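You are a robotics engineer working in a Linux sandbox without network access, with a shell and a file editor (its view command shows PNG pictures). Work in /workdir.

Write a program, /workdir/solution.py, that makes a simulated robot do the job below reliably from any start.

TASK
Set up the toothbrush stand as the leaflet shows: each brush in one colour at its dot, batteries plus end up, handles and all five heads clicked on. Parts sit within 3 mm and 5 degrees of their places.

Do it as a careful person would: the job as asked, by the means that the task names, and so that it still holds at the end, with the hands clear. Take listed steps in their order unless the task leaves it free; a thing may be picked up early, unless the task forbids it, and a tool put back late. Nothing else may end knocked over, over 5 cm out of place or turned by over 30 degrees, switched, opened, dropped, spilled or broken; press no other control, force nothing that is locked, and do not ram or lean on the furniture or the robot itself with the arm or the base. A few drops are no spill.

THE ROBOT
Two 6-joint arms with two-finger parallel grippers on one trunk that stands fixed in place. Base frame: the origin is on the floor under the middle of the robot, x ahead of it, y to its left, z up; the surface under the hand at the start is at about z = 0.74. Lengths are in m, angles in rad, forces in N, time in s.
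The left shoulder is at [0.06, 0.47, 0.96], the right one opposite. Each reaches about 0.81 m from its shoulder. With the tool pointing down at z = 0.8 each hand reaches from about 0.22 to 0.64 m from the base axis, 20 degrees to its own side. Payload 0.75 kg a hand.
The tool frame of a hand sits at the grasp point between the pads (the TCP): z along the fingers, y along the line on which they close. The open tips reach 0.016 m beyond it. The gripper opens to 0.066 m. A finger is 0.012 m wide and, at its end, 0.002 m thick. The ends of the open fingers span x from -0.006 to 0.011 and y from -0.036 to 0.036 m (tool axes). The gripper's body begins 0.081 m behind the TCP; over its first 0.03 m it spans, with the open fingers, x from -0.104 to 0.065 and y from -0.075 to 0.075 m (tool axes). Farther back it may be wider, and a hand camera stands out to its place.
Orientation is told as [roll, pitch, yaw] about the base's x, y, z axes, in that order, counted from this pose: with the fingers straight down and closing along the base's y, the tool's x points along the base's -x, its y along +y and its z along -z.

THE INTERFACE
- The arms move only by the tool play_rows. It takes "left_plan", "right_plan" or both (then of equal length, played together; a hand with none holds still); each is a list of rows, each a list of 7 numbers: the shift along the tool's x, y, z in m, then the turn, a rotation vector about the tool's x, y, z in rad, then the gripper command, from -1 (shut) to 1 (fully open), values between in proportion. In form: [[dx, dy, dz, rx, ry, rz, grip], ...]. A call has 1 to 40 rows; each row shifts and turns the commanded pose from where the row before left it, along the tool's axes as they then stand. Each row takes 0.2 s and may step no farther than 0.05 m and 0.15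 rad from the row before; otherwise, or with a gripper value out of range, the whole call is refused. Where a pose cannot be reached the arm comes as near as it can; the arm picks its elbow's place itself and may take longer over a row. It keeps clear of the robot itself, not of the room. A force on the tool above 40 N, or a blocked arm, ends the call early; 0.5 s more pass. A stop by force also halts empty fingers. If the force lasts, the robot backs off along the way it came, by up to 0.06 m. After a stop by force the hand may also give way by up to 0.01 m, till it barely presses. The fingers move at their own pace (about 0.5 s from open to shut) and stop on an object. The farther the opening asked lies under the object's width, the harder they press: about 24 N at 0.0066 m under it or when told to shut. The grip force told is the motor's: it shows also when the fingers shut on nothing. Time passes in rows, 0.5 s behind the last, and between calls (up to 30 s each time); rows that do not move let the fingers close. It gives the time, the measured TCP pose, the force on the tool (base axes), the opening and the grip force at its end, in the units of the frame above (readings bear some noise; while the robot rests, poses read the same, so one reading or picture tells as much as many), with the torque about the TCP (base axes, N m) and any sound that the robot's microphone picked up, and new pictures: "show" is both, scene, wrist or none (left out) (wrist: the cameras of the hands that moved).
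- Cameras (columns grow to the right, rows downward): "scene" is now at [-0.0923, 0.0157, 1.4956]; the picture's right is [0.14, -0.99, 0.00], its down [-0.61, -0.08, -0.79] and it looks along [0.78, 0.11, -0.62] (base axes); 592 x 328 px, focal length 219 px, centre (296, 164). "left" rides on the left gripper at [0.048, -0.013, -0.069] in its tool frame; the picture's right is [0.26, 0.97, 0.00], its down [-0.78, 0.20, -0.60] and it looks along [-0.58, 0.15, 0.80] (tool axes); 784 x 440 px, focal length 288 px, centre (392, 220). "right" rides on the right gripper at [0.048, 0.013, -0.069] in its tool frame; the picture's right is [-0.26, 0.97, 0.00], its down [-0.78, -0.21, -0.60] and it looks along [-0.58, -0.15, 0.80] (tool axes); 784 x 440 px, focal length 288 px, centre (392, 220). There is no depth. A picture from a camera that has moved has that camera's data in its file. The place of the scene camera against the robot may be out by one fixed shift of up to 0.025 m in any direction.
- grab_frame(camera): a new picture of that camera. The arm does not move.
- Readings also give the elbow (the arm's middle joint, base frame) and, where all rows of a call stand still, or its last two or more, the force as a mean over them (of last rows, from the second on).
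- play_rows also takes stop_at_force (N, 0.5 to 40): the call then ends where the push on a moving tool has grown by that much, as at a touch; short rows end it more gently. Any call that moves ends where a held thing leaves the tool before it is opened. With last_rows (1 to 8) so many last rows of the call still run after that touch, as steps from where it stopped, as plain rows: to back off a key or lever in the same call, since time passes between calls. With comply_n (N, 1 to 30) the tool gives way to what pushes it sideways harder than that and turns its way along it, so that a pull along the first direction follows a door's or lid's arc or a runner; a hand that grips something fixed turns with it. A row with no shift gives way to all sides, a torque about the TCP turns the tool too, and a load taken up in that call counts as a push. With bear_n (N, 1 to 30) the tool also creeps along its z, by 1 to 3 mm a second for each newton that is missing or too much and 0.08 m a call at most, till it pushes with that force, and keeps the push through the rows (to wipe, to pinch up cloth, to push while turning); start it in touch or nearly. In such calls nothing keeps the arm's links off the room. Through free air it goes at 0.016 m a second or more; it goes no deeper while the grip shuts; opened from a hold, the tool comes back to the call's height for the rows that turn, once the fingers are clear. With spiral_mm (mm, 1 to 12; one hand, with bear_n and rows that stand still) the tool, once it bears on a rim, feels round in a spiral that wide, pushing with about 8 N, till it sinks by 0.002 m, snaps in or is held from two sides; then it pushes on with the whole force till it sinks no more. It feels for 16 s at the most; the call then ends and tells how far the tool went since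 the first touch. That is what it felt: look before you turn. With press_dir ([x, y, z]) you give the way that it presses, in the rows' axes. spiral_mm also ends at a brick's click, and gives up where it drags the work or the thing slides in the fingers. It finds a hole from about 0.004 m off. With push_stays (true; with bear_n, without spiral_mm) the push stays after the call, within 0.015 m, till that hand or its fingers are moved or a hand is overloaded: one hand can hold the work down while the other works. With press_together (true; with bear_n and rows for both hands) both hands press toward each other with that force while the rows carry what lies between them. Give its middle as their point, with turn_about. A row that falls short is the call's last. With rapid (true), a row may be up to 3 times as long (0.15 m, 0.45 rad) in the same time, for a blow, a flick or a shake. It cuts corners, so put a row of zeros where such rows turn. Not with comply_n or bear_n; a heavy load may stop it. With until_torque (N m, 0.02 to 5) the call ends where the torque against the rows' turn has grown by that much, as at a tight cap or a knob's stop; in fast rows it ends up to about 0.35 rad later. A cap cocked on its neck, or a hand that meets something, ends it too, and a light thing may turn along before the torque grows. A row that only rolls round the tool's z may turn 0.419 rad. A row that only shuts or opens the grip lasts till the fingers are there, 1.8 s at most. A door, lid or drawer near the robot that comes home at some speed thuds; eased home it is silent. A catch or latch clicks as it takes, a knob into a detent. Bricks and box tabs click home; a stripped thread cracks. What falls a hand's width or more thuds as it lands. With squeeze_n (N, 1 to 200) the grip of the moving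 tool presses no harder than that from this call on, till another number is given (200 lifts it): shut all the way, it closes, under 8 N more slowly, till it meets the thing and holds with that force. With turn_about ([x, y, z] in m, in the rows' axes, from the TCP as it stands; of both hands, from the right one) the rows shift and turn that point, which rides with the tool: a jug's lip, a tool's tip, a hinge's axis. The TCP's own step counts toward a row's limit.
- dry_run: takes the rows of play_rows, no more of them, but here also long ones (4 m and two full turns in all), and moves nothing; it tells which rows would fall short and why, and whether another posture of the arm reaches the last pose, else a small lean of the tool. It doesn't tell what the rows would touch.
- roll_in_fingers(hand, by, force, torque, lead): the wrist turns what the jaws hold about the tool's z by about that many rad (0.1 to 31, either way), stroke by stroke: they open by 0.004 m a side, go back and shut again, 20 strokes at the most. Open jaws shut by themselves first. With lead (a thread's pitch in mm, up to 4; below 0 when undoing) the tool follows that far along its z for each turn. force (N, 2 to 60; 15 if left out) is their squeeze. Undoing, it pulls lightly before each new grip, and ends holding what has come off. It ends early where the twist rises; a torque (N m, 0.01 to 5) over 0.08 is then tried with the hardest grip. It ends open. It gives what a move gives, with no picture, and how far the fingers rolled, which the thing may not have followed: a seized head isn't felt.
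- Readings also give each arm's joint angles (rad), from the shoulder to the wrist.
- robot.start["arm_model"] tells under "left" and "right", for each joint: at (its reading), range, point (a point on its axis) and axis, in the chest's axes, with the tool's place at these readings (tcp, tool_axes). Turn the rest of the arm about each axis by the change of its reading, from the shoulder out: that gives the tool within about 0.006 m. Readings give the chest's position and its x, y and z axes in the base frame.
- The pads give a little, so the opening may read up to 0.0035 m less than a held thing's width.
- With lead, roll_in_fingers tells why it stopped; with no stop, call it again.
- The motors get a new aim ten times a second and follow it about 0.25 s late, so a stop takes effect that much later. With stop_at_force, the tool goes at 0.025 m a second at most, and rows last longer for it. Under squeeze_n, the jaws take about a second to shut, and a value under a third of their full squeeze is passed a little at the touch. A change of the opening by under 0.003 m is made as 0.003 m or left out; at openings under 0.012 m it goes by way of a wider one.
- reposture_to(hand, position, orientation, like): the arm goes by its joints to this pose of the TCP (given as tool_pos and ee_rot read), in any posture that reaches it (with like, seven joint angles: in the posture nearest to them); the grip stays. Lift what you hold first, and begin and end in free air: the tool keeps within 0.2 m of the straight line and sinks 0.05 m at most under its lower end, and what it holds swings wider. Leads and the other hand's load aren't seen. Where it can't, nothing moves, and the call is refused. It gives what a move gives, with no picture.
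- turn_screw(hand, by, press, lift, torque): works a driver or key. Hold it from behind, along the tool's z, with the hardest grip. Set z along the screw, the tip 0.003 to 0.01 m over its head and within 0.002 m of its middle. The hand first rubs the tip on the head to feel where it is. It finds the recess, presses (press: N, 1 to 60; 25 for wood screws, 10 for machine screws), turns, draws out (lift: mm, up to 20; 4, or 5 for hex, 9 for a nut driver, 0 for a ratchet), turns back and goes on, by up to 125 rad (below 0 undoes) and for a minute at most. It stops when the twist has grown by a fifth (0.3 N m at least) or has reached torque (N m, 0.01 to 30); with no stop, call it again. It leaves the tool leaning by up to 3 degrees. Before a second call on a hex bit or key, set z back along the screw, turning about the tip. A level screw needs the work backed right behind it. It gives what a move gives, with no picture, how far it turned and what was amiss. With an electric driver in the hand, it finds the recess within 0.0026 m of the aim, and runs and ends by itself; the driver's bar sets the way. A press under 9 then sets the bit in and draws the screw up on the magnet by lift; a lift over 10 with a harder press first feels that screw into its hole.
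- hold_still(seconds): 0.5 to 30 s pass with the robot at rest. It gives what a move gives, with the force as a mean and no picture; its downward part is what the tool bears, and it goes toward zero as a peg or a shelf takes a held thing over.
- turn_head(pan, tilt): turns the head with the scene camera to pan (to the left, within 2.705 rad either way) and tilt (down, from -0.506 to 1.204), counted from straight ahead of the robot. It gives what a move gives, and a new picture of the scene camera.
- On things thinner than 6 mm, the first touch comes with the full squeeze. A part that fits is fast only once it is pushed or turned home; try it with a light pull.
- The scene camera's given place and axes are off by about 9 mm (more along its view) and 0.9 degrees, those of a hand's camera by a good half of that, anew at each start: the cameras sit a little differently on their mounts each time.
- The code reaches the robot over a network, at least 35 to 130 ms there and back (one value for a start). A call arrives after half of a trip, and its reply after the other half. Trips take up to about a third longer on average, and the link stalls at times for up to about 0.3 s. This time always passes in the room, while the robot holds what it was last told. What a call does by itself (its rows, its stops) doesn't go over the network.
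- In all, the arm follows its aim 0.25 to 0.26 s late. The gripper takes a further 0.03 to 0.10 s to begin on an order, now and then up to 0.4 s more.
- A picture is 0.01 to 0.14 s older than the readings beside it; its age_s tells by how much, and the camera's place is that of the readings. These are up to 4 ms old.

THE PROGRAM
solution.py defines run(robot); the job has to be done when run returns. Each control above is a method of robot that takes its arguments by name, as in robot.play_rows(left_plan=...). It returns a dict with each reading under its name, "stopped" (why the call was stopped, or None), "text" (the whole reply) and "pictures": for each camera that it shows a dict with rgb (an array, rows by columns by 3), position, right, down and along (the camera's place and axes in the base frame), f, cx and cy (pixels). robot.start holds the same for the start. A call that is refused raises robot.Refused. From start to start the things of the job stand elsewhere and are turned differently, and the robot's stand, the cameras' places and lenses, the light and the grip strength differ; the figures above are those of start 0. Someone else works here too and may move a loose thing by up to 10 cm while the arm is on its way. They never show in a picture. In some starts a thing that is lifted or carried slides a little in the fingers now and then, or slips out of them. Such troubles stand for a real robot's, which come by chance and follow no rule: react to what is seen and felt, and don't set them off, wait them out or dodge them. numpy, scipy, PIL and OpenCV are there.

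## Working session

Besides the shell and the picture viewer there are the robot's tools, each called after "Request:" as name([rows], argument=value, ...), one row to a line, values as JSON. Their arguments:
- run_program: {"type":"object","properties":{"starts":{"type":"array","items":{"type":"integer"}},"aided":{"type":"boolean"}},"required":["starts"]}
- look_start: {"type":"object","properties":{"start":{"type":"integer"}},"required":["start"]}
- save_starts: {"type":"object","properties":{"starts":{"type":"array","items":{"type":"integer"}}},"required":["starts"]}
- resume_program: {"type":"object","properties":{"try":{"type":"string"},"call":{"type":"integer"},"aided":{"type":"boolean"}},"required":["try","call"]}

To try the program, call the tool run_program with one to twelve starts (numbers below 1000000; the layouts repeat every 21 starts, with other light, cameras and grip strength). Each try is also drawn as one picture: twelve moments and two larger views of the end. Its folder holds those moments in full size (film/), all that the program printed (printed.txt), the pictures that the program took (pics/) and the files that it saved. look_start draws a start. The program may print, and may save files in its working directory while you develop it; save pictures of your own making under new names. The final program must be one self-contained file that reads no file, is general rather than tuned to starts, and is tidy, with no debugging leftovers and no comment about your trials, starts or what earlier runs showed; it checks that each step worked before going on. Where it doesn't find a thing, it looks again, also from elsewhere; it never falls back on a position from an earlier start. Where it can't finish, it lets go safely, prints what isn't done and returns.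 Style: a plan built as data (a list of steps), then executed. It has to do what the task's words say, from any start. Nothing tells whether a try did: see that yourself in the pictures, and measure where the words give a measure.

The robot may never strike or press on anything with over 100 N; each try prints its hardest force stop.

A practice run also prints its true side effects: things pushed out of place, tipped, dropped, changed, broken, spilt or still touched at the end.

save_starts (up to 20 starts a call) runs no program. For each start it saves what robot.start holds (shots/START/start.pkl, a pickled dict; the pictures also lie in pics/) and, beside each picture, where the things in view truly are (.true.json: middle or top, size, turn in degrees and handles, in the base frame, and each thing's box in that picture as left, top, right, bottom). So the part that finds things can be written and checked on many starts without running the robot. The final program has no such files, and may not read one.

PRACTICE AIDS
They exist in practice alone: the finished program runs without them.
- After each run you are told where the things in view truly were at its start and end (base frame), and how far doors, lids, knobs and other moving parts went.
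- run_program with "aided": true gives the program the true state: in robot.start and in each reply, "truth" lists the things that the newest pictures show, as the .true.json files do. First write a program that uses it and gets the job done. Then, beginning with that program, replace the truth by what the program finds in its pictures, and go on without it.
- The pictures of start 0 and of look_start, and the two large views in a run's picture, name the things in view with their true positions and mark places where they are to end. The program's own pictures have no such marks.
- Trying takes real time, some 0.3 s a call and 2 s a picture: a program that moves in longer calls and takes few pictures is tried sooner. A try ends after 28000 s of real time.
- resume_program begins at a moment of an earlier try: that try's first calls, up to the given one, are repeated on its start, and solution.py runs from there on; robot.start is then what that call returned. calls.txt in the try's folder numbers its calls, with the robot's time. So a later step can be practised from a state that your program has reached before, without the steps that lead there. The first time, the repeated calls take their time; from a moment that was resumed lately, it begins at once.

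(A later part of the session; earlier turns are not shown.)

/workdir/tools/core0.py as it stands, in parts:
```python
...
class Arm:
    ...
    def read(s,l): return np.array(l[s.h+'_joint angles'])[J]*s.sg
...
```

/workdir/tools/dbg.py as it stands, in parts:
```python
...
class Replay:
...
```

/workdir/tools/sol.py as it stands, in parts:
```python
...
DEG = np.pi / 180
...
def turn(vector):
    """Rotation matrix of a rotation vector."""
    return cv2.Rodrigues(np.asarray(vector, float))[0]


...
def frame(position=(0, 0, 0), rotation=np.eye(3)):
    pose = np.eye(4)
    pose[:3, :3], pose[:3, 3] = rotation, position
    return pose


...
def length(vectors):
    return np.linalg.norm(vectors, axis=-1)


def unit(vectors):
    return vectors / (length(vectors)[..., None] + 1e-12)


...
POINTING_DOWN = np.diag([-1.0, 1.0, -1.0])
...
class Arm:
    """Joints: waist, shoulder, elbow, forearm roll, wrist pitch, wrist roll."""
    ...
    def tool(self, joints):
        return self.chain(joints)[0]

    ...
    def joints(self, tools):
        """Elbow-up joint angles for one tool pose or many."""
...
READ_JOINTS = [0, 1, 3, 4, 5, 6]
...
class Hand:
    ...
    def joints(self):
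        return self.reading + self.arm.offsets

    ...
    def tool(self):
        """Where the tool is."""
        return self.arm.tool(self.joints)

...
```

```bash
cd /workdir/tools; cat dbg.py | head -60; grep -nE "TROUBLE|STEP" ../runs/026_start30/printed.txt | cut -c1-170; grep -nE "TROUBLE|STEP" ../runs/026_start35/printed.txt | cut -c1-170
```

```text
from sol import *
import json,pickle,time,glob
np.set_printoptions(precision=2,suppress=True,linewidth=190)
MOUNT0={'left':frame([0.0478,-0.0128,-0.0697],turn([-0.5436,-0.4187,1.2645])),'right':frame([0.0478,0.0128,-0.0697],turn([-0.4485,-0.5825,1.7595]))}
OFF={'left':np.array([13.93,7.22,1.53,-25.42,14.93,33.08])*1e-3,'right':np.array([30.83,-3.47,-2.36,-75.26,-20.06,29.41])*1e-3}
MO={'left':np.array([-2.41,-5.92,4.3,7.03,-4.31,1.94])*1e-3,'right':np.array([-0.03,-0.71,1.73,-1.4,-1.3,1.19])*1e-3}
SH={'left':np.array([2.08,-.99,2.4])*1e-3,'right':np.array([-.14,0,-4.87])*1e-3}
def told(d): return frame(d['position'],Rotation.from_matrix(np.array([d['right'],d['down'],d['along']]).T).as_matrix())
def load17(n,run='010_start17'):
    h=n.split('_')[1];d=json.load(open(f'/workdir/runs/{run}/pics/{n}.json'));d['rgb']=cv2.imread(f'/workdir/runs/{run}/pics/{n}.png')[...,::-1]
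    a=Arm(h);T=shifted(a.tool(a.joints(told(d)@invert(MOUNT0[h]))+OFF[h]),SH[h]);v=View(d,T@nudged(MOUNT0[h],MO[h]),np.ones(3)*195);v.hide_fingers(T,.066);v.tool=T;return v
def draw(v,fits,sc=3,box=None,pad=20,flip=True,gain=190,size=None):
    im=np.clip((v.raw/v.white)[...,::-1]*gain*1.2,0,255).astype('u1');im[v.free==0]=im[v.free==0]//2+np.array([50,0,50],'u1')
    if not isinstance(fits,list):fits=[fits]
    O=[(f,o) for f in fits for o in f.outlines if o.view is v]
    if box is None:
        u=np.vstack([v.pixels(carry(f.pose,o.points)) for f,o in O]+[np.zeros((0,2))])
        box=(0,0,im.shape[1],im.shape[0]) if not len(u) else (*np.maximum(u.min(0)-pad,0).astype(int),*np.minimum(u.max(0)+pad,im.shape[1::-1]).astype(int))
    x0,y0,x1,y1=box
    if size:sc=min(size[0]/(x1-x0),size[1]/(y1-y0))
    im=cv2.resize(im[y0:y1,x0:x1],None,fx=sc,fy=sc,interpolation=cv2.INTER_CUBIC)
    P=lambda u:tuple(np.round((u-[x0,y0]+.5)*sc-.5).astype(int))
    for f,o in O:
        u=v.pixels(carry(f.pose,o.points));e=o.misfit(f.pose)[0]
        for a,b,w,r in zip(u,o.found,o.weight,e):
            if w>.3:cv2.line(im,P(a),P(b),(0,255,255))
            cv2.circle(im,P(a),1,(0,255,0) if w>.3 and abs(r)<1.3 else (0,0,255),-1)
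    return im[::-1,::-1].copy() if flip else im
def label(im,t,y=12):
    cv2.putText(im,t,(3,y),0,.42,(0,0,0),3);cv2.putText(im,t,(3,y),0,.42,(255,255,255),1);return im
def sheet(ims,out='a',W=1600):
    rows=[[]]
    for i in ims:
        if sum(j.shape[1] for j in rows[-1])+i.shape[1]>W and rows[-1]:rows.append([])
        rows[-1].append(i)
    R=[]
    for r in rows:
        H=max(i.shape[0] for i in r);R.append(np.hstack([cv2.copyMakeBorder(i,0,H-i.shape[0],0,0,0) for i in r]))
    W=max(r.shape[1] for r in R);cv2.imwrite(f'/workdir/view/{out}.png',np.vstack([cv2.copyMakeBorder(r,0,0,0,W-r.shape[1],0) for r in R]))
class Lazy(dict):
    def __init__(s,d,f):super().__init__(d);s.f=f
    def __missing__(s,k):
        if k!='rgb':raise KeyError(k)
        return cv2.imread(s.f)[...,::-1].copy()
class Replay:
    Refused=KeyError
    def __init__(s,run):
        s.start,s.calls,s.extra=pickle.load(open(glob.glob(f'/workdir/runs/{run}/log.pkl')[0],'rb'));s.shots=[];last=s.start;s.truth={}
        F=iter(sorted(glob.glob(f'/workdir/runs/{run}/pics/*.png'),key=lambda f:int(f.split('/')[-1].split('_')[0]))[3:])
        for i,(n,k,r) in enumerate(s.calls):
            for c,p in (r.get('pictures') or {}).items():
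                if 'rgb' not in p:r['pictures'][c]=Lazy(p,next(F))
        for i,(n,k,r) in enumerate(s.calls):
            if n=='grab_frame':s.shots.append((k['camera'],last,r,i))
            else:last=r
        for r in[s.start]+[c[2] for c in s.calls]:
            for t in r.get('truth') or []:s.truth[(t['name'],tuple(t['centre']))]=t
    def grab_frame(s,camera):return s.cur
    def turn_head(s,**k):return [c[2] for c in s.calls if c[0]=='turn_head'][0]
    def view(s,w,i):
15:TROUBLE Stopped('the left hand was stopped: stopped in row 10 (left hand): the force on the tool passed its limit at 40 N (the readings are from after the stop); the c
48:STEP case blue blue case [('left', 0.8, 24, 26)] call 340 t886 cpu561
79:STEP handle blue blue handle [('left', 0.0, 16, 24)] call 377 t959 cpu564
196:STEP ring blue blue ring [('right', 0.8, 32, 22)] call 473 t1136 cpu577
612:TROUBLE Trouble('the blue ring did not go in') 798
614:TROUBLE Trouble('the right hand did not get to where it was sent') 807
616:TROUBLE Trouble('the right hand did not get to where it was sent') 813
618:TROUBLE Trouble('the right hand did not get to where it was sent') 818
620:TROUBLE Trouble('the right hand did not get to where it was sent') 823
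622:TROUBLE Trouble('the right hand did not get to where it was sent') 828
625:TROUBLE Trouble('the right hand did not get to where it was sent') 833
627:TROUBLE Trouble('the right hand did not get to where it was sent') 838
629:TROUBLE Trouble('the right hand did not get to where it was sent') 843
631:TROUBLE Trouble('the right hand did not get to where it was sent') 848
633:TROUBLE Trouble('the right hand did not get to where it was sent') 853
635:TROUBLE Trouble('the right hand did not get to where it was sent') 858
638:TROUBLE Trouble('the right hand did not get to where it was sent') 863
640:TROUBLE Trouble('the right hand did not get to where it was sent') 868
642:TROUBLE Trouble('the right hand did not get to where it was sent') 873
644:TROUBLE Trouble('the right hand did not get to where it was sent') 878
646:TROUBLE Trouble('the right hand did not get to where it was sent') 883
648:TROUBLE Trouble('the right hand did not get to where it was sent') 888
651:TROUBLE Trouble('the right hand did not get to where it was sent') 893
653:TROUBLE Trouble('the right hand did not get to where it was sent') 898
655:TROUBLE Trouble('the right hand did not get to where it was sent') 903
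657:TROUBLE Trouble('the right hand did not get to where it was sent') 908
659:TROUBLE Trouble('the right hand did not get to where it was sent') 913
661:TROUBLE Trouble('the right hand did not get to where it was sent') 918
664:TROUBLE Trouble('the right hand did not get to where it was sent') 923
666:TROUBLE Trouble('the right hand did not get to where it was sent') 928
668:TROUBLE Trouble('the right hand did not get to where it was sent') 933
670:TROUBLE Trouble('the right hand did not get to where it was sent') 938
672:TROUBLE Trouble('the right hand did not get to where it was sent') 943
674:TROUBLE Trouble('the right hand did not get to where it was sent') 948
677:TROUBLE Trouble('the right hand did not get to where it was sent') 953
679:TROUBLE Trouble('the right hand did not get to where it was sent') 958
681:TROUBLE Trouble('the right hand did not get to where it was sent') 963
683:TROUBLE Trouble('the right hand did not get to where it was sent') 968
685:TROUBLE Trouble('the right hand did not get to where it was sent') 973
687:TROUBLE Trouble('the right hand did not get to where it was sent') 978
690:TROUBLE Trouble('the right hand did not get to where it was sent') 983
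692:TROUBLE Trouble('the right hand did not get to where it was sent') 988
694:TROUBLE Trouble('the right hand did not get to where it was sent') 993
696:TROUBLE Trouble('the right hand did not get to where it was sent') 998
698:TROUBLE Trouble('the right hand did not get to where it was sent') 1003
700:TROUBLE Trouble('the right hand did not get to where it was sent') 1008
702:TROUBLE Trouble('the right hand did not get to where it was sent') 1014
704:TROUBLE Trouble('the right hand did not get to where it was sent') 1022
706:TROUBLE Trouble('the right hand did not get to where it was sent') 1027
708:TROUBLE Trouble('the right hand did not get to where it was sent') 1032
710:TROUBLE Trouble('the right hand did not get to where it was sent') 1037
712:TROUBLE Trouble('the right hand did not get to where it was sent') 1043
14:STEP case blue blue case [('left', 0.5, 8, 26)] call 159 t352 cpu135
52:STEP handle blue blue handle [('left', 0.0, 16, 24)] call 208 t454 cpu139
144:STEP ring blue blue ring [('right', 0.8, 32, 22)] call 284 t602 cpu149
399:TROUBLE Trouble('the blue ring did not go in') 460
401:TROUBLE Trouble('the right hand did not get to where it was sent') 469
403:TROUBLE Trouble('the right hand did not get to where it was sent') 474
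405:TROUBLE Trouble('the right hand did not get to where it was sent') 479
407:TROUBLE Trouble('the right hand did not get to where it was sent') 484
409:TROUBLE Trouble('the right hand did not get to where it was sent') 489
412:TROUBLE Trouble('the right hand did not get to where it was sent') 494
414:TROUBLE Trouble('the right hand did not get to where it was sent') 499
416:TROUBLE Trouble('the right hand did not get to where it was sent') 504
418:TROUBLE Trouble('the right hand did not get to where it was sent') 509
420:TROUBLE Trouble('the right hand did not get to where it was sent') 514
422:TROUBLE Trouble('the right hand did not get to where it was sent') 519
425:TROUBLE Trouble('the right hand did not get to where it was sent') 524
427:TROUBLE Trouble('the right hand did not get to where it was sent') 529
429:TROUBLE Trouble('the right hand did not get to where it was sent') 534
431:TROUBLE Trouble('the right hand did not get to where it was sent') 539
433:TROUBLE Trouble('the right hand did not get to where it was sent') 544
435:TROUBLE Trouble('the right hand did not get to where it was sent') 549
438:TROUBLE Trouble('the right hand did not get to where it was sent') 554
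440:TROUBLE Trouble('the right hand did not get to where it was sent') 559
442:TROUBLE Trouble('the right hand did not get to where it was sent') 564
444:TROUBLE Trouble('the right hand did not get to where it was sent') 569
446:TROUBLE Trouble('the right hand did not get to where it was sent') 574
448:TROUBLE Trouble('the right hand did not get to where it was sent') 579
451:TROUBLE Trouble('the right hand did not get to where it was sent') 584
453:TROUBLE Trouble('the right hand did not get to where it was sent') 589
455:TROUBLE Trouble('the right hand did not get to where it was sent') 594
457:TROUBLE Trouble('the right hand did not get to where it was sent') 599
459:TROUBLE Trouble('the right hand did not get to where it was sent') 604
461:TROUBLE Trouble('the right hand did not get to where it was sent') 609
464:TROUBLE Trouble('the right hand did not get to where it was sent') 614
466:TROUBLE Trouble('the right hand did not get to where it was sent') 619
468:TROUBLE Trouble('the right hand did not get to where it was sent') 624
470:TROUBLE Trouble('the right hand did not get to where it was sent') 629
472:TROUBLE Trouble('the right hand did not get to where it was sent') 634
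474:TROUBLE Trouble('the right hand did not get to where it was sent') 639
477:TROUBLE Trouble('the right hand did not get to where it was sent') 644
479:TROUBLE Trouble('the right hand did not get to where it was sent') 649
481:TROUBLE Trouble('the right hand did not get to where it was sent') 654
483:TROUBLE Trouble('the right hand did not get to where it was sent') 659
485:TROUBLE Trouble('the right hand did not get to where it was sent') 664
487:TROUBLE Trouble('the right hand did not get to where it was sent') 669
489:TROUBLE Trouble('the right hand did not get to where it was sent') 674
491:TROUBLE Trouble('the right hand did not get to where it was sent') 679
493:TROUBLE Trouble('the right hand did not get to where it was sent') 684
495:TROUBLE Trouble('the right hand did not get to where it was sent') 689
497:TROUBLE Trouble('the right hand did not get to where it was sent') 694
499:TROUBLE Trouble('the right hand did not get to where it was sent') 699
```

```bash
cd /workdir/tools; cat > t22.py <<'E'
from dbg import *
import sys
r=Replay(sys.argv[1]);side=sys.argv[2];lo,hi=int(sys.argv[3]),int(sys.argv[4]);st=int(sys.argv[5]) if len(sys.argv)>5 else 1
a=Arm(side);C=None;n0=0
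for i,(n,k,x) in enumerate(r.calls[:hi]):
    if n=='reposture_to' and k['hand']==side:
        C=frame(k['position'],Rotation.from_euler('xyz',k['orientation']).as_matrix()@POINTING_DOWN)
    elif n=='play_rows' and side+'_plan' in k and C is not None:
        for row in k[side+'_plan']:C=C@frame(row[:3],turn(row[3:6]))
    else:continue
    q=np.array(x[side+'_joint angles'])[READ_JOINTS]*a.sense
    if x['stopped']:C=a.tool(q)
    n0+=1
    if i>=lo and n0%st==0:
        print(i,n[:4],len(k.get(side+'_plan',[])),'cmd-read',((a.joints(C)-q)*1e3).round().astype(int),((C[:3,3]-x[side+'_tool_pos'])*1e3).round(1),'q',q.round(2),np.round(x[side+'_wrist_force']),(x['stopped'] or '')[:30],[l[:110] for l in x['text'].split('\n') if 'short' in l or 'reach' in l])
E
python t22.py 026_start35 right 284 480 3
```

```text
288 play 13 cmd-read [  1  -2 -12  -1  -1   3] [4.9 2.9 3.1] q [ 0.49  0.29  2.33 -1.08  0.56  2.12] [-2. -1.  3.]  []
292 play 4 cmd-read [  1  -2 -12   0  -3   3] [5.1 3.  2.6] q [ 0.44  0.38  2.31 -1.2   0.51  2.21] [-3. -1.  3.]  []
296 play 3 cmd-read [  3 -21  -9   2  12   4] [4.8 1.6 9.3] q [ 0.43  0.24  2.3  -1.01  0.56  1.99] [ 2.  1. -3.]  []
300 play 20 cmd-read [  2  -8 -19   6   5  -3] [-0.4  4.1 13.1] q [ 0.92  0.88  0.76  0.03  0.91 -0.13] [4. 4. 2.]  []
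308 play 18 cmd-read [  2 -20   5   7  -7  -8] [-1.2  2.1 12.8] q [ 0.91  0.88  0.76  0.03  0.9  -0.14] [2. 4. 1.]  []
313 play 18 cmd-read [ -2 -28  33   6 -27 -10] [-0.4 -0.7  9.4] q [ 0.91  0.88  0.75  0.03  0.9  -0.14] [-6. -8. -1.]  []
318 play 17 cmd-read [ -2 -40  35  12 -27 -17] [-0.4 -0.3 16.9] q [ 0.91  0.88  0.77  0.03  0.88 -0.14] [4. 5. 1.]  []
323 play 6 cmd-read [ -4 -34  33  14 -28 -23] [ 0.9 -1.4 11.8] q [ 0.91  0.87  0.81  0.04  0.84 -0.14] [3. 3. 1.]  []
328 play 6 cmd-read [ -2 -19   6   8  -9 -12] [ 1.1  0.  10.3] q [ 0.91  0.87  0.82  0.03  0.83 -0.13] [-4. -6. -0.]  []
333 play 4 cmd-read [ -5 -26  18   6 -15 -15] [ 2.  -1.2 11.8] q [ 0.91  0.87  0.87  0.05  0.77 -0.14] [4. 5. 2.]  []
336 play 4 cmd-read [ -3 -41  16   7 -14 -10] [ 1.2  0.3 22.8] q [ 0.91  0.86  0.88  0.05  0.76 -0.14] [ 4.  5. -0.]  []
341 play 17 cmd-read [ -2 -17  18  15 -16 -16] [-0.5  0.3  6. ] q [ 0.91  0.86  0.78  0.02  0.87 -0.12] [1. 1. 3.]  []
346 play 17 cmd-read [ -2 -20  14  14 -17 -18] [0.2 0.6 9.4] q [ 0.91  0.86  0.81  0.03  0.85 -0.13] [-0.  1. -0.]  []
351 play 3 cmd-read [ -1 -41  27  14 -28 -14] [ 0.1  1.1 20. ] q [ 0.91  0.86  0.75  0.03  0.9  -0.13] [ 0.  0. -1.]  []
356 play 18 cmd-read [ -5 -19  20  23 -21 -25] [0.2 0.3 6.7] q [ 0.92  0.89  0.74  0.02  0.92 -0.12] [1. 2. 1.]  []
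361 play 18 cmd-read [ -5 -23  31  19 -26 -27] [-0.2 -1.   4.7] q [ 0.91  0.88  0.77  0.04  0.89 -0.14] [-0. -1.  1.]  []
366 play 6 cmd-read [ -7 -26  28  17 -29 -26] [ 2.5 -1.3 10. ] q [ 0.91  0.88  0.82  0.04  0.84 -0.14] [-2. -1.  1.]  []
373 play 3 cmd-read [ -6 -35  26  16 -28 -24] [ 2.6 -0.5 16.3] q [ 0.91  0.89  0.78  0.02  0.87 -0.15] [-4. -5. -2.]  []
378 play 17 cmd-read [ -7 -24  25  24 -24 -30] [ 1.3 -0.9  9. ] q [ 0.91  0.86  0.78  0.05  0.87 -0.16] [-0. -0.  1.]  []
383 play 7 cmd-read [ -8 -10  -1  20  -9 -26] [ 3.1 -0.   9. ] q [ 0.91  0.87  0.77  0.04  0.89 -0.15] [-6. -8. -0.]  []
388 play 18 cmd-read [ -7 -22  28  26 -27 -31] [ 0.9 -0.4  6.4] q [ 0.91  0.88  0.75  0.04  0.91 -0.15] [-1. -2.  2.]  []
393 play 6 cmd-read [ -9 -53  28  23 -21 -31] [ 1.9 -1.7 27.1] q [ 0.91  0.88  0.8   0.04  0.86 -0.15] [ 8. 10.  0.]  []
396 play 5 cmd-read [-11 -26  27  19 -26 -32] [ 3.9 -2.8  9.2] q [ 0.91  0.88  0.83  0.04  0.82 -0.15] [-3. -5.  1.]  []
401 play 2 cmd-read [-10 -23  33  21 -33 -33] [ 3.6 -2.9  5.2] q [ 0.91  0.88  0.85  0.04  0.8  -0.15] [-3. -5.  1.]  []
406 play 4 cmd-read [ -9 -40  16  21 -15 -29] [ 3.3 -1.4 22.6] q [ 0.91  0.89  0.8   0.02  0.86 -0.14] [ 6.  7. -1.]  []
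409 play 4 cmd-read [-10 -35  34  21 -34 -28] [ 3.3 -1.8 14.9] q [ 0.91  0.89  0.8   0.02  0.84 -0.14] [-3. -5. -2.]  []
414 play 18 cmd-read [ -7 -26  30  21 -26 -29] [ 1.2 -1.3  8.3] q [ 0.91  0.89  0.75  0.03  0.9  -0.14] [1. 1. 1.]  []
421 play 4 cmd-read [-10 -37  29  24 -30 -31] [ 2.5 -1.4 16.5] q [ 0.92  0.89  0.72  0.01  0.93 -0.13] [-3. -5. -1.]  []
428 play 6 cmd-read [-10 -54  42  25 -34 -34] [ 2.4 -1.9 24.3] q [ 0.92  0.89  0.76  0.02  0.89 -0.12] [7. 8. 0.]  []
431 play 5 cmd-read [-11 -18  28  14 -25 -21] [ 3.8 -3.3  3.9] q [ 0.91  0.88  0.81  0.04  0.84 -0.14] [2. 2. 2.]  []
438 play 5 cmd-read [-11 -53  27  18 -25 -27] [ 3.9 -1.8 28.5] q [ 0.91  0.9   0.72  0.03  0.93 -0.13] [-0. -1. -3.]  []
443 play 18 cmd-read [-10 -21  30  26 -24 -36] [ 2.  -2.1  5.4] q [ 0.91  0.89  0.74  0.03  0.92 -0.13] [2. 2. 1.]  []
448 play 6 cmd-read [-13 -18  25  20 -19 -32] [ 4.3 -4.   5. ] q [ 0.91  0.87  0.82  0.04  0.83 -0.14] [-0.  0.  1.]  []
453 play 8 cmd-read [-13 -22  31  24 -31 -39] [ 4.6 -3.4  6.3] q [ 0.91  0.9   0.78  0.02  0.86 -0.14] [-6. -8.  0.]  []
464 play 4 cmd-read [-12 -28  18  15 -18 -27] [ 4.5 -2.8 14.1] q [ 0.91  0.89  0.7   0.01  0.94 -0.13] [0. 1. 0.]  []
468 play 13 cmd-read [ -13  123    8 -280 -119  269] [ -0.6  -0.4 -51.7] q [ 1.34  0.45  1.89 -0.66  0.3   0.87] [-0. -1.  1.]  ["right hand out of reach, approached as far as the arm can: row 1 (row 1: the arm would meet the robot's body; "]
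471 play 11 cmd-read [ -16  127   13 -304 -125  295] [  1.8   0.6 -52.4] q [ 1.36  0.4   1.92 -0.68  0.34  0.91] [-1.  0.  1.]  []
475 play 8 cmd-read [ -14   64   58 -104 -157  102] [  2.    4.3 -36.9] q [ 1.35  0.24  1.83 -0.46  0.56  0.68] [ 0.  0. -3.]  []
479 play 29 cmd-read [ -11   87   30 -157 -137  158] [  1.2   5.9 -38.7] q [ 1.36  0.33  1.88 -0.58  0.47  0.83] [ 1.  1. -2.]  []
```

```bash
cd /workdir/tools; sed -n 144,230p ../runs/026_start35/printed.txt | cut -c1-260
```

```text
STEP ring blue blue ring [('right', 0.8, 32, 22)] call 284 t602 cpu149
  [289]board peg board m0.75/0.79 n355 [ 0.4 -1.6  2. ] [-0.1 -0.2  0.1]
  [289]pre blue ring m0.89/0.89 n50 [ 0.3 -0.5 -0.4] [-0.  0. -0.]
  [293]pre blue ring m0.77/0.77 n60 [-0.1  0.   0.2] [ 0.1 -0.   0. ]
 at [ 0.07 -0.86 -0.16]
 grip [ 1.6  0.1  0.   4.1 -6.2  0.4] 20.5 28.0
 lift [3.6, 2.5, -2.9] [4.07 1.61 4.84]
  [297]held blue ring m0.82/0.82 n41 [ 0.4 -0.  -0.3] [ 0.  -0.3 -0. ]
  [301]held blue ring m0.95/0.95 n41 [-0.2 -0.   0.5] [-0.  -0.6  0. ]
  [301]stand stand m1.00/1.00 n38 [ 0.  -1.  -0.7] [-0.  0. -0.]
  [301]base blue handle m0.56/0.00 n98 [ 0.4 -0.4 -0. ] [-0.  -0.4 -0. ]
 miss [  1.38  -0.89 -32.06] [ 0.  -0.2  0. ]
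 spotter [-47.59 171.73  90.8 ] 1.0
  [304]held blue ring m0.93/0.93 n41 [ 0.1  0.  -0.2] [ 0.   0.2 -0. ]
  [304]stand stand m0.98/0.98 n41 [ 0.7 -0.6  0.3] [ 0. -0. -0.]
  [304]base blue handle m0.56/0.00 n98 [ 0.1 -0.4 -0.1] [ 0.1 -0.2 -0. ]
  [305]stand stand m1.00/1.00 n65 [-0.5  0.   0.2] [-0.  0.  0.]
  [305]base blue handle m0.75/0.64 n90 [ 0.6 -0.5 -0.1] [-0.   0.1 -0. ]
  [305]side blue ring m0.64/0.64 n11 [-1.  -0.9  0.7] [-0.3  0.   0. ]
 miss [  3.1    0.38 -31.96] [ 0.7 -0.2  0. ]
  [310]held blue ring m0.97/0.97 n41 [-0.7 -0.3  1.2] [-0.2 -0.3  0.2]
  [310]stand stand m1.00/1.00 n37 [ 0.2 -1.  -0.6] [-0.  0. -0.]
  [310]base blue handle m0.55/0.00 n94 [ 0.2 -0.3  0. ] [ 0.1 -0.3 -0. ]
  [311]stand stand m1.00/1.00 n61 [-1.7  0.6 -0.5] [-0.1  0.   0.1]
  [311]base blue handle m0.72/0.57 n88 [ 0.5 -0.2 -0.1] [-0.2  0.1 -0. ]
  [311]side blue ring m0.81/0.81 n16 [-1.6 -1.4  1.1] [-0.4  0.1  0. ]
 miss [  0.83  -1.86 -33.16] [ 0.  -0.1 -0. ]
  [316]held blue ring m0.97/0.97 n41 [-1.  -0.5  1.6] [-0.1  0.2  0.1]
  [316]stand stand m1.00/1.00 n38 [ 0.2 -0.9 -0.6] [-0.  0. -0.]
  [316]base blue handle m0.56/0.00 n94 [ 0.1 -0.4  0. ] [ 0.1 -0.3 -0. ]
  [317]stand stand m0.99/0.99 n65 [-1.6  0.3  0. ] [-0.1  0.1  0.1]
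  [317]base blue handle m0.76/0.64 n82 [ 0.6 -0.2 -0.1] [-0.2  0.1 -0. ]
  [317]side blue ring m0.63/0.63 n15 [-1.1 -1.   0.7] [-0.2 -0.1  0. ]
 miss [ -1.    -1.87 -29.36] [-0.   0.1  0. ]
  [320]held blue ring m0.96/0.96 n39 [-0.8 -0.3  1.3] [-0.   0.   0.1]
  [320]stand stand m1.00/1.00 n40 [ 0.4 -1.  -0.8] [-0.  0. -0.]
  [320]base blue handle m0.55/0.00 n96 [ 0.1 -0.2 -0. ] [ 0.1 -0.2 -0. ]
  [321]stand stand m1.00/1.00 n64 [-1.4  0.2  0.3] [-0.1  0.1  0.1]
  [321]base blue handle m0.77/0.64 n83 [ 0.6 -0.3 -0.1] [-0.2  0.  -0. ]
  [321]side blue ring m0.93/0.93 n17 [-1.  -0.8  0.5] [-0.3 -0.1  0. ]
 miss [  0.59   0.1  -29.2 ] [0.4 0.1 0. ]
   25:29.3(2) [-0.3  1.7]   20:22.5(1) [-1.1  1.2]   15:17.8(0) [-1.4  1.1]   11:14.2(1) [-1.6  0.8]  [326]held blue ring m0.90/0.90 n40 [-1.1 -0.4  1.7] [-0.1 -1.1  0.2]
  [326]stand stand m1.00/1.00 n42 [ 0.4 -0.9 -0.7] [-0.  0. -0.]
  [326]base blue handle m0.53/0.48 n112 [ 0.3 -0.3 -0.2] [ 0.2 -0.4 -0. ]
  [327]stand stand m1.00/1.00 n64 [-1.3  0.   0.5] [-0.1  0.1  0.1]
  [327]base blue handle m0.76/0.80 n75 [ 0.8 -0.9  0.1] [ 0.2  0.2 -0. ]
  [327]side blue ring m0.50/0.50 n11 [-0.5 -0.5  0.4] [-0.2 -0.   0. ]
 miss [  0.66  -1.72 -13.87] [-1.   0.3 -0. ]
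   7:19.2(-0) [1.3 0.6]
  [329]held blue ring m0.99/0.99 n39 [ 0.  -0.2 -0.1] [ 0.   0.9 -0. ]
  [329]stand stand m0.98/0.98 n43 [ 0.3 -0.9 -0.6] [-0.  0. -0.]
  [329]base blue handle m0.56/0.00 n99 [ 0.1 -0.1 -0.3] [ 0.3 -0.2 -0. ]
  [330]stand stand m1.00/1.00 n63 [-1.2 -0.   0.5] [-0.1  0.1  0.1]
  [330]base blue handle m0.73/0.64 n79 [ 0.6 -0.5 -0. ] [-0.1  0.1 -0. ]
  [330]side blue ring m0.92/0.92 n13 [-0.8 -0.6  0.4] [-0.5 -0.1  0. ]
 miss [ -0.82  -0.16 -19.68] [0.7 0.4 0. ]
 ENTRY ring [-0.8 -0.2] 12.7
   0N:12.1(-1) [-1.7  0.2] -0.4    0N:8.0(2) [-2.2  1.2] 0.1    0N:8.0(2) [-2.2  1.1] 0.1    2N:8.1(7) [-1.4  1.6] 0.1    4N:8.0(7) [-1.6  1.3] 0.1 AGAIN
  [338]held blue ring m0.98/0.98 n41 [-0.9 -0.3  1.3] [-0.3 -0.8  0.4]
  [338]stand stand m1.00/1.00 n37 [ 0.2 -0.9 -0.8] [-0.  0. -0.]
  [338]base blue handle m0.55/0.00 n95 [ 0.3 -0.2 -0. ] [ 0.  -0.3  0. ]
  [339]stand stand m0.99/0.99 n64 [-1.1 -0.2  0.8] [-0.1  0.1  0.1]
  [339]base blue handle m0.78/0.67 n86 [ 0.6 -0.1 -0.1] [-0.3 -0.  -0. ]
  [339]side blue ring m0.96/0.96 n12 [-1.3 -1.3  1. ] [-0.3  0.1  0. ]
 miss [  1.86  -0.41 -30.11] [-1.4 -0.1 -0. ]
  [344]held blue ring m0.98/0.98 n39 [-0.6 -0.4  1.1] [-0.   0.4  0.1]
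  [344]stand stand m1.00/1.00 n40 [ 0.4 -0.9 -0.7] [-0.  0. -0.]
  [344]base blue handle m0.55/0.00 n96 [ 0.2 -0.1 -0. ] [ 0.2 -0.2 -0. ]
  [345]stand stand m1.00/1.00 n64 [-1.  -0.3  1. ] [-0.1  0.1  0.1]
  [345]base blue handle m0.78/0.74 n88 [ 0.9 -0.5 -0. ] [-0.1  0.  -0. ]
  [345]side blue ring m0.58/0.58 n13 [-0.6 -0.4  0.2] [-0.3 -0.2  0. ]
 miss [  0.21   0.73 -29.36] [ 0.7 -0.   0. ]
  [347]held blue ring m0.95/0.95 n40 [-0.7 -0.2  1. ] [-0.2 -0.7  0.2]
  [347]stand stand m1.00/1.00 n38 [ 0.4 -0.7 -0.6] [-0.  0. -0.]
  [347]base blue handle m0.54/0.00 n97 [ 0.1 -0.1 -0.1] [ 0.2 -0.2 -0. ]
  [348]stand stand m1.00/1.00 n64 [-0.9 -0.3  1.1] [-0.1  0.1  0.1]
  [348]base blue handle m0.79/0.74 n86 [ 0.9 -0.6 -0. ] [-0. -0. -0.]
  [348]side blue ring m0.55/0.55 n11 [-0.8 -0.7  0.5] [-0.2  0.   0. ]
 miss [  0.54  -0.19 -28.76] [-0.2  0.1 -0. ]
   25:31.3(0) [-0.3  0.7]AGAIN
  [352]held blue ring m0.98/0.98 n41 [-0.8 -0.2  1.5] [-0.2 -1.   0.2]
  [352]stand stand m1.00/1.00 n34 [-0.1 -1.6 -0.7] [-0.  0. -0.]
  [352]base blue handle m0.48/0.00 n76 [ 0.7 -0.1 -0. ] [-0.1 -0.3 -0. ]
  [353]stand stand m1.00/1.00 n63 [-0.9 -0.3  1.1] [-0.1  0.1  0.1]
  [353]base blue handle m0.80/0.72 n91 [ 0.8 -0.3 -0.1] [-0.2 -0.1 -0. ]
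  [353]side blue ring m0.96/0.96 n17 [-1.3 -1.2  1. ] [-0.2 -0.   0. ]
 miss [ -0.73  -1.08 -44.8 ] [-1.1  0.7 -0. ]
```

```bash
cd /workdir/tools; cat > t23.py <<'E'
from dbg import *
import sys
r=Replay(sys.argv[1]);side=sys.argv[2];lo,hi=int(sys.argv[3]),int(sys.argv[4]);st=int(sys.argv[5])
a=Arm(side)
H={'A':lambda r:frame(r[:3],turn(r[3:6])),'B':lambda r:frame(rotation=turn(r[3:6]))@frame(r[:3]),
 'r4':lambda r:frame(np.round(r[:3],4),turn(np.round(r[3:6],4))),'r43':lambda r:frame(np.round(r[:3],4),turn(np.round(r[3:6],3))),
 'r5':lambda r:frame(np.round(r[:3],5),turn(np.round(r[3:6],5))),
 'eul':lambda r:frame(r[:3],Rotation.from_euler('xyz',r[3:6]).as_matrix())}
for h,f in H.items():
  C=None;out=[]
  for i,(n,k,x) in enumerate(r.calls[:hi]):
    if n=='reposture_to' and k['hand']==side:
        C=frame(k['position'],Rotation.from_euler('xyz',k['orientation']).as_matrix()@POINTING_DOWN)
    elif n=='play_rows' and side+'_plan' in k and C is not None:
        for row in k[side+'_plan']:C=C@f(np.array(row))
    else:continue
    q=np.array(x[side+'_joint angles'])[READ_JOINTS]*a.sense
    if x['stopped']:C=a.tool(q)
    if i>=lo:out.append((a.joints(C)-q)*1e3)
  out=np.array(out);print(h,[out[j:j+st].mean(0).round().astype(int).tolist() for j in range(0,len(out),st)])
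for i in (306,307,308,309,312,313):
    n,k,x=r.calls[i]
    if side+'_plan' in k:print(i,(np.array(k[side+'_plan'])[:6,:6]*1e3).round(3))
print(r.calls[308][2]['text'])
E
python t23.py 026_start35 right 284 460 22
```

```text
A [[1, -15, 3, 4, -6, -4], [-3, -26, 17, 12, -16, -17], [-7, -28, 23, 21, -23, -27], [-9, -31, 31, 20, -27, -29], [-11, -27, 26, 20, -24, -31]]
B [[257, -278, 247, -16, 48, 183], [261, -313, 369, -214, -64, 356], [276, -360, 445, -214, -96, 365], [285, -395, 504, -231, -114, 390], [294, -428, 556, -239, -132, 405]]
r4 [[1, -8, -15, 3, 6, -4], [0, -11, -21, 6, 12, -13], [-1, -9, -25, 12, 13, -19], [-2, -12, -19, 11, 10, -18], [-2, -11, -22, 10, 13, -16]]
r43 [[-3, -14, -1, 26, -9, -45], [-16, -30, 31, 95, -45, -147], [-31, -40, 60, 167, -74, -240], [-40, -44, 73, 212, -88, -319], [-49, -49, 90, 257, -104, -387]]
r5 [[1, -15, 3, 4, -6, -4], [-3, -26, 18, 12, -16, -16], [-6, -28, 24, 20, -24, -27], [-9, -31, 31, 20, -28, -29], [-11, -27, 26, 20, -25, -30]]
eul [[-24, 18, -95, 151, 117, -167], [-19, 33, -98, 129, 158, -83], [-24, 38, -103, 136, 154, -87], [-25, 29, -83, 137, 144, -91], [-27, 36, -93, 136, 149, -87]]
306 [[-14.69 -12.58 -21.12  19.61 -32.05  13.62]
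 [  0.     0.     0.     0.     0.     0.  ]
 [  1.25   0.53   2.11  -0.51  -0.96  -0.47]
 [  0.43   0.48   0.7   -0.74   0.18  -0.59]
 [ 10.76   4.38  14.26  -9.88  24.48  -4.67]
 [  0.43   0.48   0.7   -0.72   0.19  -0.58]]
307 [[-17.08 -11.73 -26.02  19.67 -28.21  11.9 ]
 [  0.     0.     0.     0.     0.     0.  ]
 [  2.13   0.59   3.25  -0.42  -0.95  -0.36]
 [  0.43   0.48   0.7   -0.74   0.18  -0.58]
 [  9.94   3.47  13.02 -10.11  22.14  -5.27]
 [  0.43   0.48   0.7   -0.72   0.18  -0.57]]
308 [[-17.7   -9.9  -26.69  20.38 -23.76  12.23]
 [  0.     0.     0.     0.     0.     0.  ]
 [  2.45   0.63   3.29  -0.62   0.53  -0.37]
 [  0.43   0.48   0.7   -0.74   0.18  -0.58]
 [  9.13   3.56  12.1   -9.43  20.45  -6.01]
 [  0.43   0.48   0.7   -0.72   0.18  -0.58]]
309 [[-16.77 -10.16 -25.06  19.1  -23.39  13.7 ]
 [  0.     0.     0.     0.     0.     0.  ]
 [  2.91   0.68   3.62  -0.73   1.56  -0.33]
 [  0.43   0.48   0.7   -0.74   0.18  -0.58]
 [  8.68   3.56  11.56  -9.62  19.41  -6.01]
 [  0.43   0.48   0.7   -0.72   0.18  -0.57]]
312 [[-16.11 -10.31 -23.34  21.27 -25.65   9.83]
 [  0.     0.     0.     0.     0.     0.  ]
 [  3.27   0.72   3.95  -0.75   1.78  -0.32]
 [  0.42   0.48   0.69  -0.74   0.16  -0.58]
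 [  8.43   3.34  11.11  -9.57  18.63  -5.64]
 [  0.42   0.48   0.69  -0.72   0.16  -0.57]]
313 [[-16.7  -10.25 -24.6   20.82 -23.16  12.68]
 [  0.     0.     0.     0.     0.     0.  ]
 [  4.53   0.85   5.06  -0.93   3.55  -0.24]
 [  0.43   0.48   0.69  -0.74   0.16  -0.58]
 [  7.34   3.07   9.7   -8.23  16.16  -6.31]
 [  0.43   0.48   0.69  -0.72   0.16  -0.57]]
t: 669.0
left_tool_pos: [0.4703, 0.1498, 0.9569]
left_ee_rot: [0.084, -0.82, -1.401]
left_wrist_force: [-2.4, 0.4, 0.3]
left_wrist_torque: [0.01, -0.02, 0.08]
left_opening: 0.0655
left_finger_force: 0.0
left_joint angles: [0.452, 0.293, 0.0, 1.751, 0.958, 0.726, -1.539]
left_elbow: [0.189, 0.407, 1.2301]
right_tool_pos: [0.4753, 0.0722, 0.9198]
right_ee_rot: [-0.056, -0.607, 1.052]
right_wrist_force: [2.3, 3.9, 0.9]
right_wrist_torque: [-0.12, 0.09, -0.02]
right_opening: 0.0205
right_finger_force: 27.7
right_joint angles: [0.909, 0.883, 0.0, 0.756, 0.033, 0.895, -0.14]
right_elbow: [0.226, -0.2569, 1.1039]
right joints allow a turn about the tool's z of: [3.142, -2.793]
chest position: [0.0001, -0.0, 0.9598]
chest axes: [[1.0, 0.0, 0.0], [0.0, 1.0, 0.0], [0.0, 0.0, 1.0]]
head pan, tilt: [-0.002, 0.801]
```

```bash
cd /workdir/tools; cat > /tmp/p.py <<'E'
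s=open('t23.py').read()
a=s.index("H={");b=s.index("for h,f")
s=s[:a]+"""H={'r4':lambda r:frame(np.round(r[:3],4),turn(np.round(r[3:6],4))),'r4n':lambda r:frame(np.round(r[:3],4),turn(r[3:6])),'r45':lambda r:frame(np.round(r[:3],4),turn(np.round(r[3:6],5))),'n4':lambda r:frame(r[:3],turn(np.round(r[3:6],4)))}
"""+s[b:s.index("for i in (306")]
open('t23.py','w').write(s)
E
python /tmp/p.py; python t23.py 026_start35 right 284 460 22;  python t23.py 026_start30 right 473 795 40; ls ../runs/026_start35; sed -n 306,310p ../runs/026_start35/calls.txt | cut -c1-400
```

```text
r4 [[1, -8, -15, 3, 6, -4], [0, -11, -21, 6, 12, -13], [-1, -9, -25, 12, 13, -19], [-2, -12, -19, 11, 10, -18], [-2, -11, -22, 10, 13, -16]]
r4n [[1, -10, -12, 3, 2, -3], [0, -16, -9, 9, 0, -12], [-1, -16, -9, 16, -3, -19], [-2, -19, -3, 13, -5, -18], [-2, -17, -8, 12, -1, -17]]
r45 [[1, -10, -12, 3, 2, -3], [0, -16, -9, 9, -1, -12], [-1, -16, -9, 16, -3, -19], [-2, -19, -3, 13, -6, -18], [-2, -18, -7, 12, -2, -17]]
n4 [[1, -14, -1, 4, -3, -5], [-3, -21, 6, 9, -4, -18], [-6, -21, 8, 17, -8, -27], [-9, -25, 17, 18, -12, -29], [-11, -21, 12, 18, -10, -29]]
r4 [[1, -9, 0, 4, -7, 2], [-1, -10, 10, 13, -12, -2], [-2, -30, 26, 17, -35, 0], [-5, -26, 40, 17, -43, -6], [-1, -31, 38, 10, -52, 5], [1, -29, 32, -6, -50, 19]]
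r4n [[0, -9, 0, 9, -5, -2], [-4, -11, 12, 28, -13, -4], [-6, -27, 20, 30, -28, 0], [-7, -23, 32, 29, -33, -4], [-4, -24, 20, 23, -32, 7], [-3, -21, 12, 11, -26, 14]]
r45 [[0, -9, 0, 9, -5, -2], [-4, -11, 11, 28, -12, -4], [-6, -27, 19, 30, -27, 0], [-7, -22, 31, 29, -32, -4], [-4, -24, 20, 23, -31, 6], [-3, -20, 12, 11, -26, 14]]
n4 [[2, 10, -34, 3, 9, 3], [-5, 21, -59, 15, 26, -5], [-4, -19, -21, 17, 0, 0], [4, -22, 2, 11, -9, 6], [5, -54, 57, 5, -49, 13], [-5, -66, 85, -2, -65, 11]]
calls.txt
film
film.png
log.pkl
pics
printed.txt
solution.py
306 656.0 s grab_frame
307 660.5 s play_rows
308 664.7 s play_rows
309 669.0 s play_rows
310 673.2 s play_rows
```

```bash
cd /workdir; cp solution.py /tmp/keep_solution.py; cat > solution.py <<'E'
import numpy as np
from scipy.spatial.transform import Rotation as R
def run(robot):
    np.set_printoptions(precision=2,suppress=True,linewidth=190)
    def pose(r): return np.array(r['right_tool_pos']),R.from_euler('xyz',r['right_ee_rot'])
    for axis,v,n in [(1,4e-5,6),(1,6e-5,6),(1,1.4e-4,4),(5,4e-5,12),(5,6e-5,12),(5,1.4e-4,8),(5,2.4e-4,6),(5,4e-4,4),(5,6e-4,4)]:
        robot.reposture_to(hand='right',position=[0.42,-0.3,1.0],orientation=[0,-0.3,0])
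        pre=[0]*6+[1];pre[axis]=0.002 if axis<3 else 0.01
        a=robot.play_rows(right_plan=[pre]*8)
        row=[0]*6+[1];row[axis]=v
        for i in range(n):b=robot.play_rows(right_plan=[row]*40)
        (p,r),(q,s)=pose(a),pose(b)
        got=np.linalg.norm(q-p) if axis<3 else (s*r.inv()).magnitude()
        print(axis,v,'per row',round(got/40/n*1e5,2),'e-5')
    r=robot.reposture_to(hand='right',position=[0.42,-0.3,1.0],orientation=[0,-0.3,0]);print(r['text']);print(list(r))
    r=robot.play_rows(right_plan=[[0.03,-0.0,0.03,0,0,0,1]]*14);print(r['text']);print({k:v for k,v in r.items() if k not in('text','pictures') and not k.startswith(('left','right_','chest'))})
    r=robot.play_rows(right_plan=[[-0.03,-0.0,-0.03,0,0,0,1]]*4);print(r['text'])
    r=robot.dry_run(right_plan=[[0.5,0,0.2,0,0,0,1]]);print(r)
    r=robot.dry_run(right_plan=[[0.01,0,0.0,0,0,0,1]]);print(r)
E
```

```text
(no output)
```

Request:
run_program(starts=[0], aided=true)

```text
start 0: the program ran to its end; ended at 562 s after 85 calls; force stops 1, the hardest at 66 N; side effects: none; picture: runs/027_start0/film.png
truly, at the start (base frame, m): toothbrush stand middle [0.578, -0.061, 0.759], turned -89.0 degrees; blue battery case middle [0.443, 0.003, 0.762], turned -178.0 degrees; battery middle [0.528, 0.441, 0.765], turned 96.0 degrees; blue marker ring middle [0.397, -0.451, 0.764], turned 83.0 degrees; pink battery case middle [0.42, 0.117, 0.762], turned 39.0 degrees; battery middle [0.379, 0.188, 0.765], turned -35.0 degrees; pink marker ring middle [0.411, -0.34, 0.764], turned 83.0 degrees; green battery case middle [0.42, 0.18, 0.762], turned 6.0 degrees; battery middle [0.377, 0.35, 0.765], turned -138.0 degrees; green marker ring middle [0.404, -0.396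, 0.764], turned 83.0 degrees; dust hood middle [0.684, -0.254, 0.782], turned 73.0 degrees; rinsing cup middle [0.428, -0.13, 0.781], turned -119.0 degrees; toothpaste tube middle [0.653, -0.434, 0.801], turned -97.0 degrees; blue brush handle middle [0.664, 0.204, 0.8], turned -85.0 degrees; pink brush handle middle [0.654, 0.315, 0.8], turned -85.0 degrees; green brush handle middle [0.659, 0.26, 0.8], turned -85.0 degrees
truly, at the end (base frame, m): toothbrush stand middle [0.578, -0.061, 0.759], turned -89.0 degrees; blue battery case middle [0.443, 0.003, 0.762], turned -178.0 degrees; battery middle [0.528, 0.441, 0.765], turned 96.0 degrees; blue marker ring middle [0.397, -0.451, 0.764], turned 83.0 degrees; pink battery case middle [0.42, 0.117, 0.762], turned 39.0 degrees; battery middle [0.379, 0.188, 0.765], turned -35.0 degrees; pink marker ring middle [0.411, -0.34, 0.764], turned 83.0 degrees; green battery case middle [0.42, 0.18, 0.762], turned 6.0 degrees; battery middle [0.377, 0.35, 0.765], turned -138.0 degrees; green marker ring middle [0.404, -0.396, 0.764], turned 83.0 degrees; dust hood middle [0.684, -0.254, 0.782], turned 73.0 degrees; rinsing cup middle [0.428, -0.13, 0.781], turned -119.0 degrees; toothpaste tube middle [0.653, -0.434, 0.801], turned -97.0 degrees; blue brush handle middle [0.664, 0.204, 0.8], turned -85.0 degrees; pink brush handle middle [0.654, 0.315, 0.8], turned -85.0 degrees; green brush handle middle [0.659, 0.26, 0.8], turned -85.0 degrees
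yaw': -85.0, 'tilt': 0, 'foot_top_z': [0.746, 0.854]}], 'pictures': {}}
{'stopped': None, 'text': 'every row is in reach', 'every row is in reach': '', 'truth': [{'name': 'toothbrush stand', 'centre': [0.578, -0.061, 0.759], 'size': [0.38, 0.085, 0.039], 'yaw': -89.0, 'tilt': 0, 'foot_top_z': [0.74, 0.779]}, {'name': 'blue battery case', 'centre': [0.443, 0.003, 0.762], 'size': [0.026, 0.026, 0.044], 'yaw': -178.0, 'tilt': 0, 'foot_top_z': [0.74, 0.784]}, {'name': 'battery', 'centre': [0.528, 0.441, 0.765], 'size': [0.014, 0.014, 0.05], 'yaw': 96.0, 'tilt': 0, 'foot_top_z': [0.74, 0.79]}, {'name': 'blue marker ring', 'centre': [0.397, -0.451, 0.764], 'size': [0.022, 0.022, 0.008], 'yaw': 83.0, 'tilt': 0, 'foot_top_z': [0.76, 0.768]}, {'name': 'pink battery case', 'centre': [0.42, 0.117, 0.762], 'size': [0.026, 0.026, 0.044], 'yaw': 39.0, 'tilt': 0, 'foot_top_z': [0.74, 0.784]}, {'name': 'battery', 'centre': [0.379, 0.188, 0.765], 'size': [0.014, 0.014, 0.05], 'yaw': -35.0, 'tilt': 0, 'foot_top_z': [0.74, 0.79]}, {'name': 'pink marker ring', 'centre': [0.411, -0.34, 0.764], 'size': [0.022, 0.022, 0.008], 'yaw': 83.0, 'tilt': 0, 'foot_top_z': [0.76, 0.768]}, {'name': 'green battery case', 'centre': [0.42, 0.18, 0.762], 'size': [0.026, 0.026, 0.044], 'yaw': 6.0, 'tilt': 0, 'foot_top_z': [0.74, 0.784]}, {'name': 'battery', 'centre': [0.377, 0.35, 0.765], 'size': [0.014, 0.014, 0.05], 'yaw': -138.0, 'tilt': 0, 'foot_top_z': [0.74, 0.79]}, {'name': 'green marker ring', 'centre': [0.404, -0.396, 0.764], 'size': [0.022, 0.022, 0.008], 'yaw': 83.0, 'tilt': 0, 'foot_top_z': [0.76, 0.768]}, {'name': 'dust hood', 'centre': [0.684, -0.254, 0.782], 'size': [0.04, 0.066, 0.085], 'yaw': 73.0, 'tilt': 0, 'foot_top_z': [0.74, 0.825]}, {'name': 'rinsing cup', 'centre': [0.428, -0.13, 0.781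], 'size': [0.058, 0.057, 0.082], 'yaw': -119.0, 'tilt': 0, 'foot_top_z': [0.74, 0.822]}, {'name': 'toothpaste tube', 'centre': [0.653, -0.434, 0.801], 'size': [0.042, 0.028, 0.122], 'yaw': -97.0, 'tilt': 0, 'foot_top_z': [0.74, 0.862]}, {'name': 'blue brush handle', 'centre': [0.664, 0.204, 0.8], 'size': [0.026, 0.026, 0.108], 'yaw': -85.0, 'tilt': 0, 'foot_top_z': [0.746, 0.854]}, {'name': 'pink brush handle', 'centre': [0.654, 0.315, 0.8], 'size': [0.026, 0.026, 0.108], 'yaw': -85.0, 'tilt': 0, 'foot_top_z': [0.746, 0.854]}, {'name': 'green brush handle', 'centre': [0.659, 0.26, 0.8], 'size': [0.026, 0.026, 0.108], 'yaw': -85.0, 'tilt': 0, 'foot_top_z': [0.746, 0.854]}], 'pictures': {}}
```

```bash
cd /workdir; cp /tmp/keep_solution.py solution.py; sed "s/'truth': \[.*\]/../" runs/027_start0/printed.txt | grep -vE "^(left_|chest|head|right_(wrist|open|finger|elbow))" | cut -c1-700
```

```text
1 4e-05 per row 1.08 e-5
1 6e-05 per row 9.76 e-5
1 0.00014 per row 9.71 e-5
5 4e-05 per row 1.8 e-5
5 6e-05 per row 0.6 e-5
5 0.00014 per row 16.55 e-5
5 0.00024 per row 17.62 e-5
5 0.0004 per row 34.83 e-5
5 0.0006 per row 48.05 e-5
t: 558.3
right_tool_pos: [0.4182, -0.3008, 0.9931]
right_ee_rot: [-0.007, -0.281, -0.003]
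right_joint angles: [0.513, -0.007, 0.0, 1.833, -0.164, 1.08, 0.578]
['stopped', 'text', 't', 'left_tool_pos', 'left_ee_rot', 'left_wrist_force', 'left_wrist_torque', 'left_opening', 'left_finger_force', 'left_joint angles', 'left_elbow', 'right_tool_pos', 'right_ee_rot', 'right_wrist_force', 'right_wrist_torque', 'right_opening', 'right_finger_force', 'right_joint angles', 'right_elbow', 'chest position', 'chest axes', 'head pan, tilt', 'truth', 'pictures']
t: 560.9
right_tool_pos: [0.2967, -0.3012, 0.7601]
right_ee_rot: [0.01, -0.321, -0.041]
right_joint angles: [0.773, 0.281, 0.0, 2.513, -1.101, 0.251, 1.873]
right joints allow a turn about the tool's z of: [1.222, -2.443]
stops so far: 1, the hardest at 66 N
stopped in row 8 (right hand): the force on the tool passed its limit at 66 N (the readings are from after the stop); the commanded pose is now the measured one
{'stopped': 'stopped in row 8 (right hand): the force on the tool passed its limit at 66 N (the readings are from after the stop); the commanded pose is now the measured one', 't': 560.9, "right joints allow a turn about the tool's z of": [1.222, -2.443], 'head pan, tilt': [0.136, 0.667], 'stops so far': '1, the hardest at 66 N', 'stopped in row 8 (right hand)': 'the force on the tool passed its limit at 66 N (the readings are from after the stop); the commanded pose is now the measured one', ..}
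t: 562.3
right_tool_pos: [0.3642, -0.3082, 0.9033]
right_ee_rot: [0.0, -0.302, -0.037]
right_joint angles: [0.59, -0.044, 0.0, 2.21, -0.26, 0.745, 0.798]
right joints allow a turn about the tool's z of: [2.269, -3.84]
stops so far: 1, the hardest at 66 N
{'stopped': None, 'text': "right hand would fall short: row 1 (row 1: the arm would meet the robot's body; short by 0.343 m and 0.0 rad; no clear posture reaches the last pose from here)", 'right hand would fall short': "row 1 (row 1: the arm would meet the robot's body; short by 0.343 m and 0.0 rad; no clear posture reaches the last pose from here)", .., 'pictures': {}}
{'stopped': None, 'text': 'every row is in reach', 'every row is in reach': '', .., 'pictures': {}}
```

```bash
cd /workdir/tools; cat > /tmp/p.py <<'E'
s=open('t23.py').read()
a=s.index("H={");b=s.index("for h,f")
s=s[:a]+"""def ax(v):
    n=length(v);return unit(v)*np.round(n/DEG,2)*DEG
H={'deg':lambda r:frame(np.round(r[:3],4),turn(np.round(r[3:6]/DEG,2)*DEG)),'ax':lambda r:frame(np.round(r[:3],4),turn(ax(r[3:6])))}
"""+s[b:]
open('t23.py','w').write(s)
E
python /tmp/p.py; python t23.py 026_start35 right 284 460 22;  python t23.py 026_start30 right 473 795 40; python t23.py 026_start26 left 200 500 40
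```

```text
deg [[1, -12, -8, 0, -1, 1], [1, -18, -6, 2, -3, 0], [1, -18, -7, 3, -5, -1], [1, -21, -1, 0, -7, 1], [1, -20, -2, -1, -6, 3]]
ax [[1, -11, -11, 1, 1, -1], [1, -18, -5, 2, -5, -2], [2, -20, -1, 3, -11, -6], [1, -22, 4, 0, -14, -3], [1, -21, 0, -3, -10, 0]]
deg [[2, -8, -3, 2, -2, -1], [2, -6, 1, 3, -1, -1], [1, -16, -5, 3, -4, 0], [-1, -8, -2, -1, 1, -1], [1, -13, -4, 4, -5, 0], [-1, -12, -7, 4, -5, -1]]
ax [[-1, -9, -2, 16, -3, -12], [-9, -6, 2, 49, -1, -37], [-16, -12, -13, 69, 5, -49], [-17, -5, -5, 69, 6, -53], [-14, -14, -3, 70, -5, -52], [-12, -11, -9, 54, 0, -41]]
deg [[3, -12, -4, -6, -3, 0], [2, -10, -4, -6, -3, 0], [4, -6, -3, -3, -3, 0], [1, 24, -65, -1, 25, -15], [-2, 1, -29, -2, 9, 4]]
ax [[3, -17, 10, -16, -19, 15], [4, -31, 50, -49, -62, 43], [4, -47, 91, -53, -105, 53], [2, -63, 118, -36, -117, 63], [-3, -2, -5, -19, -38, 23]]
```

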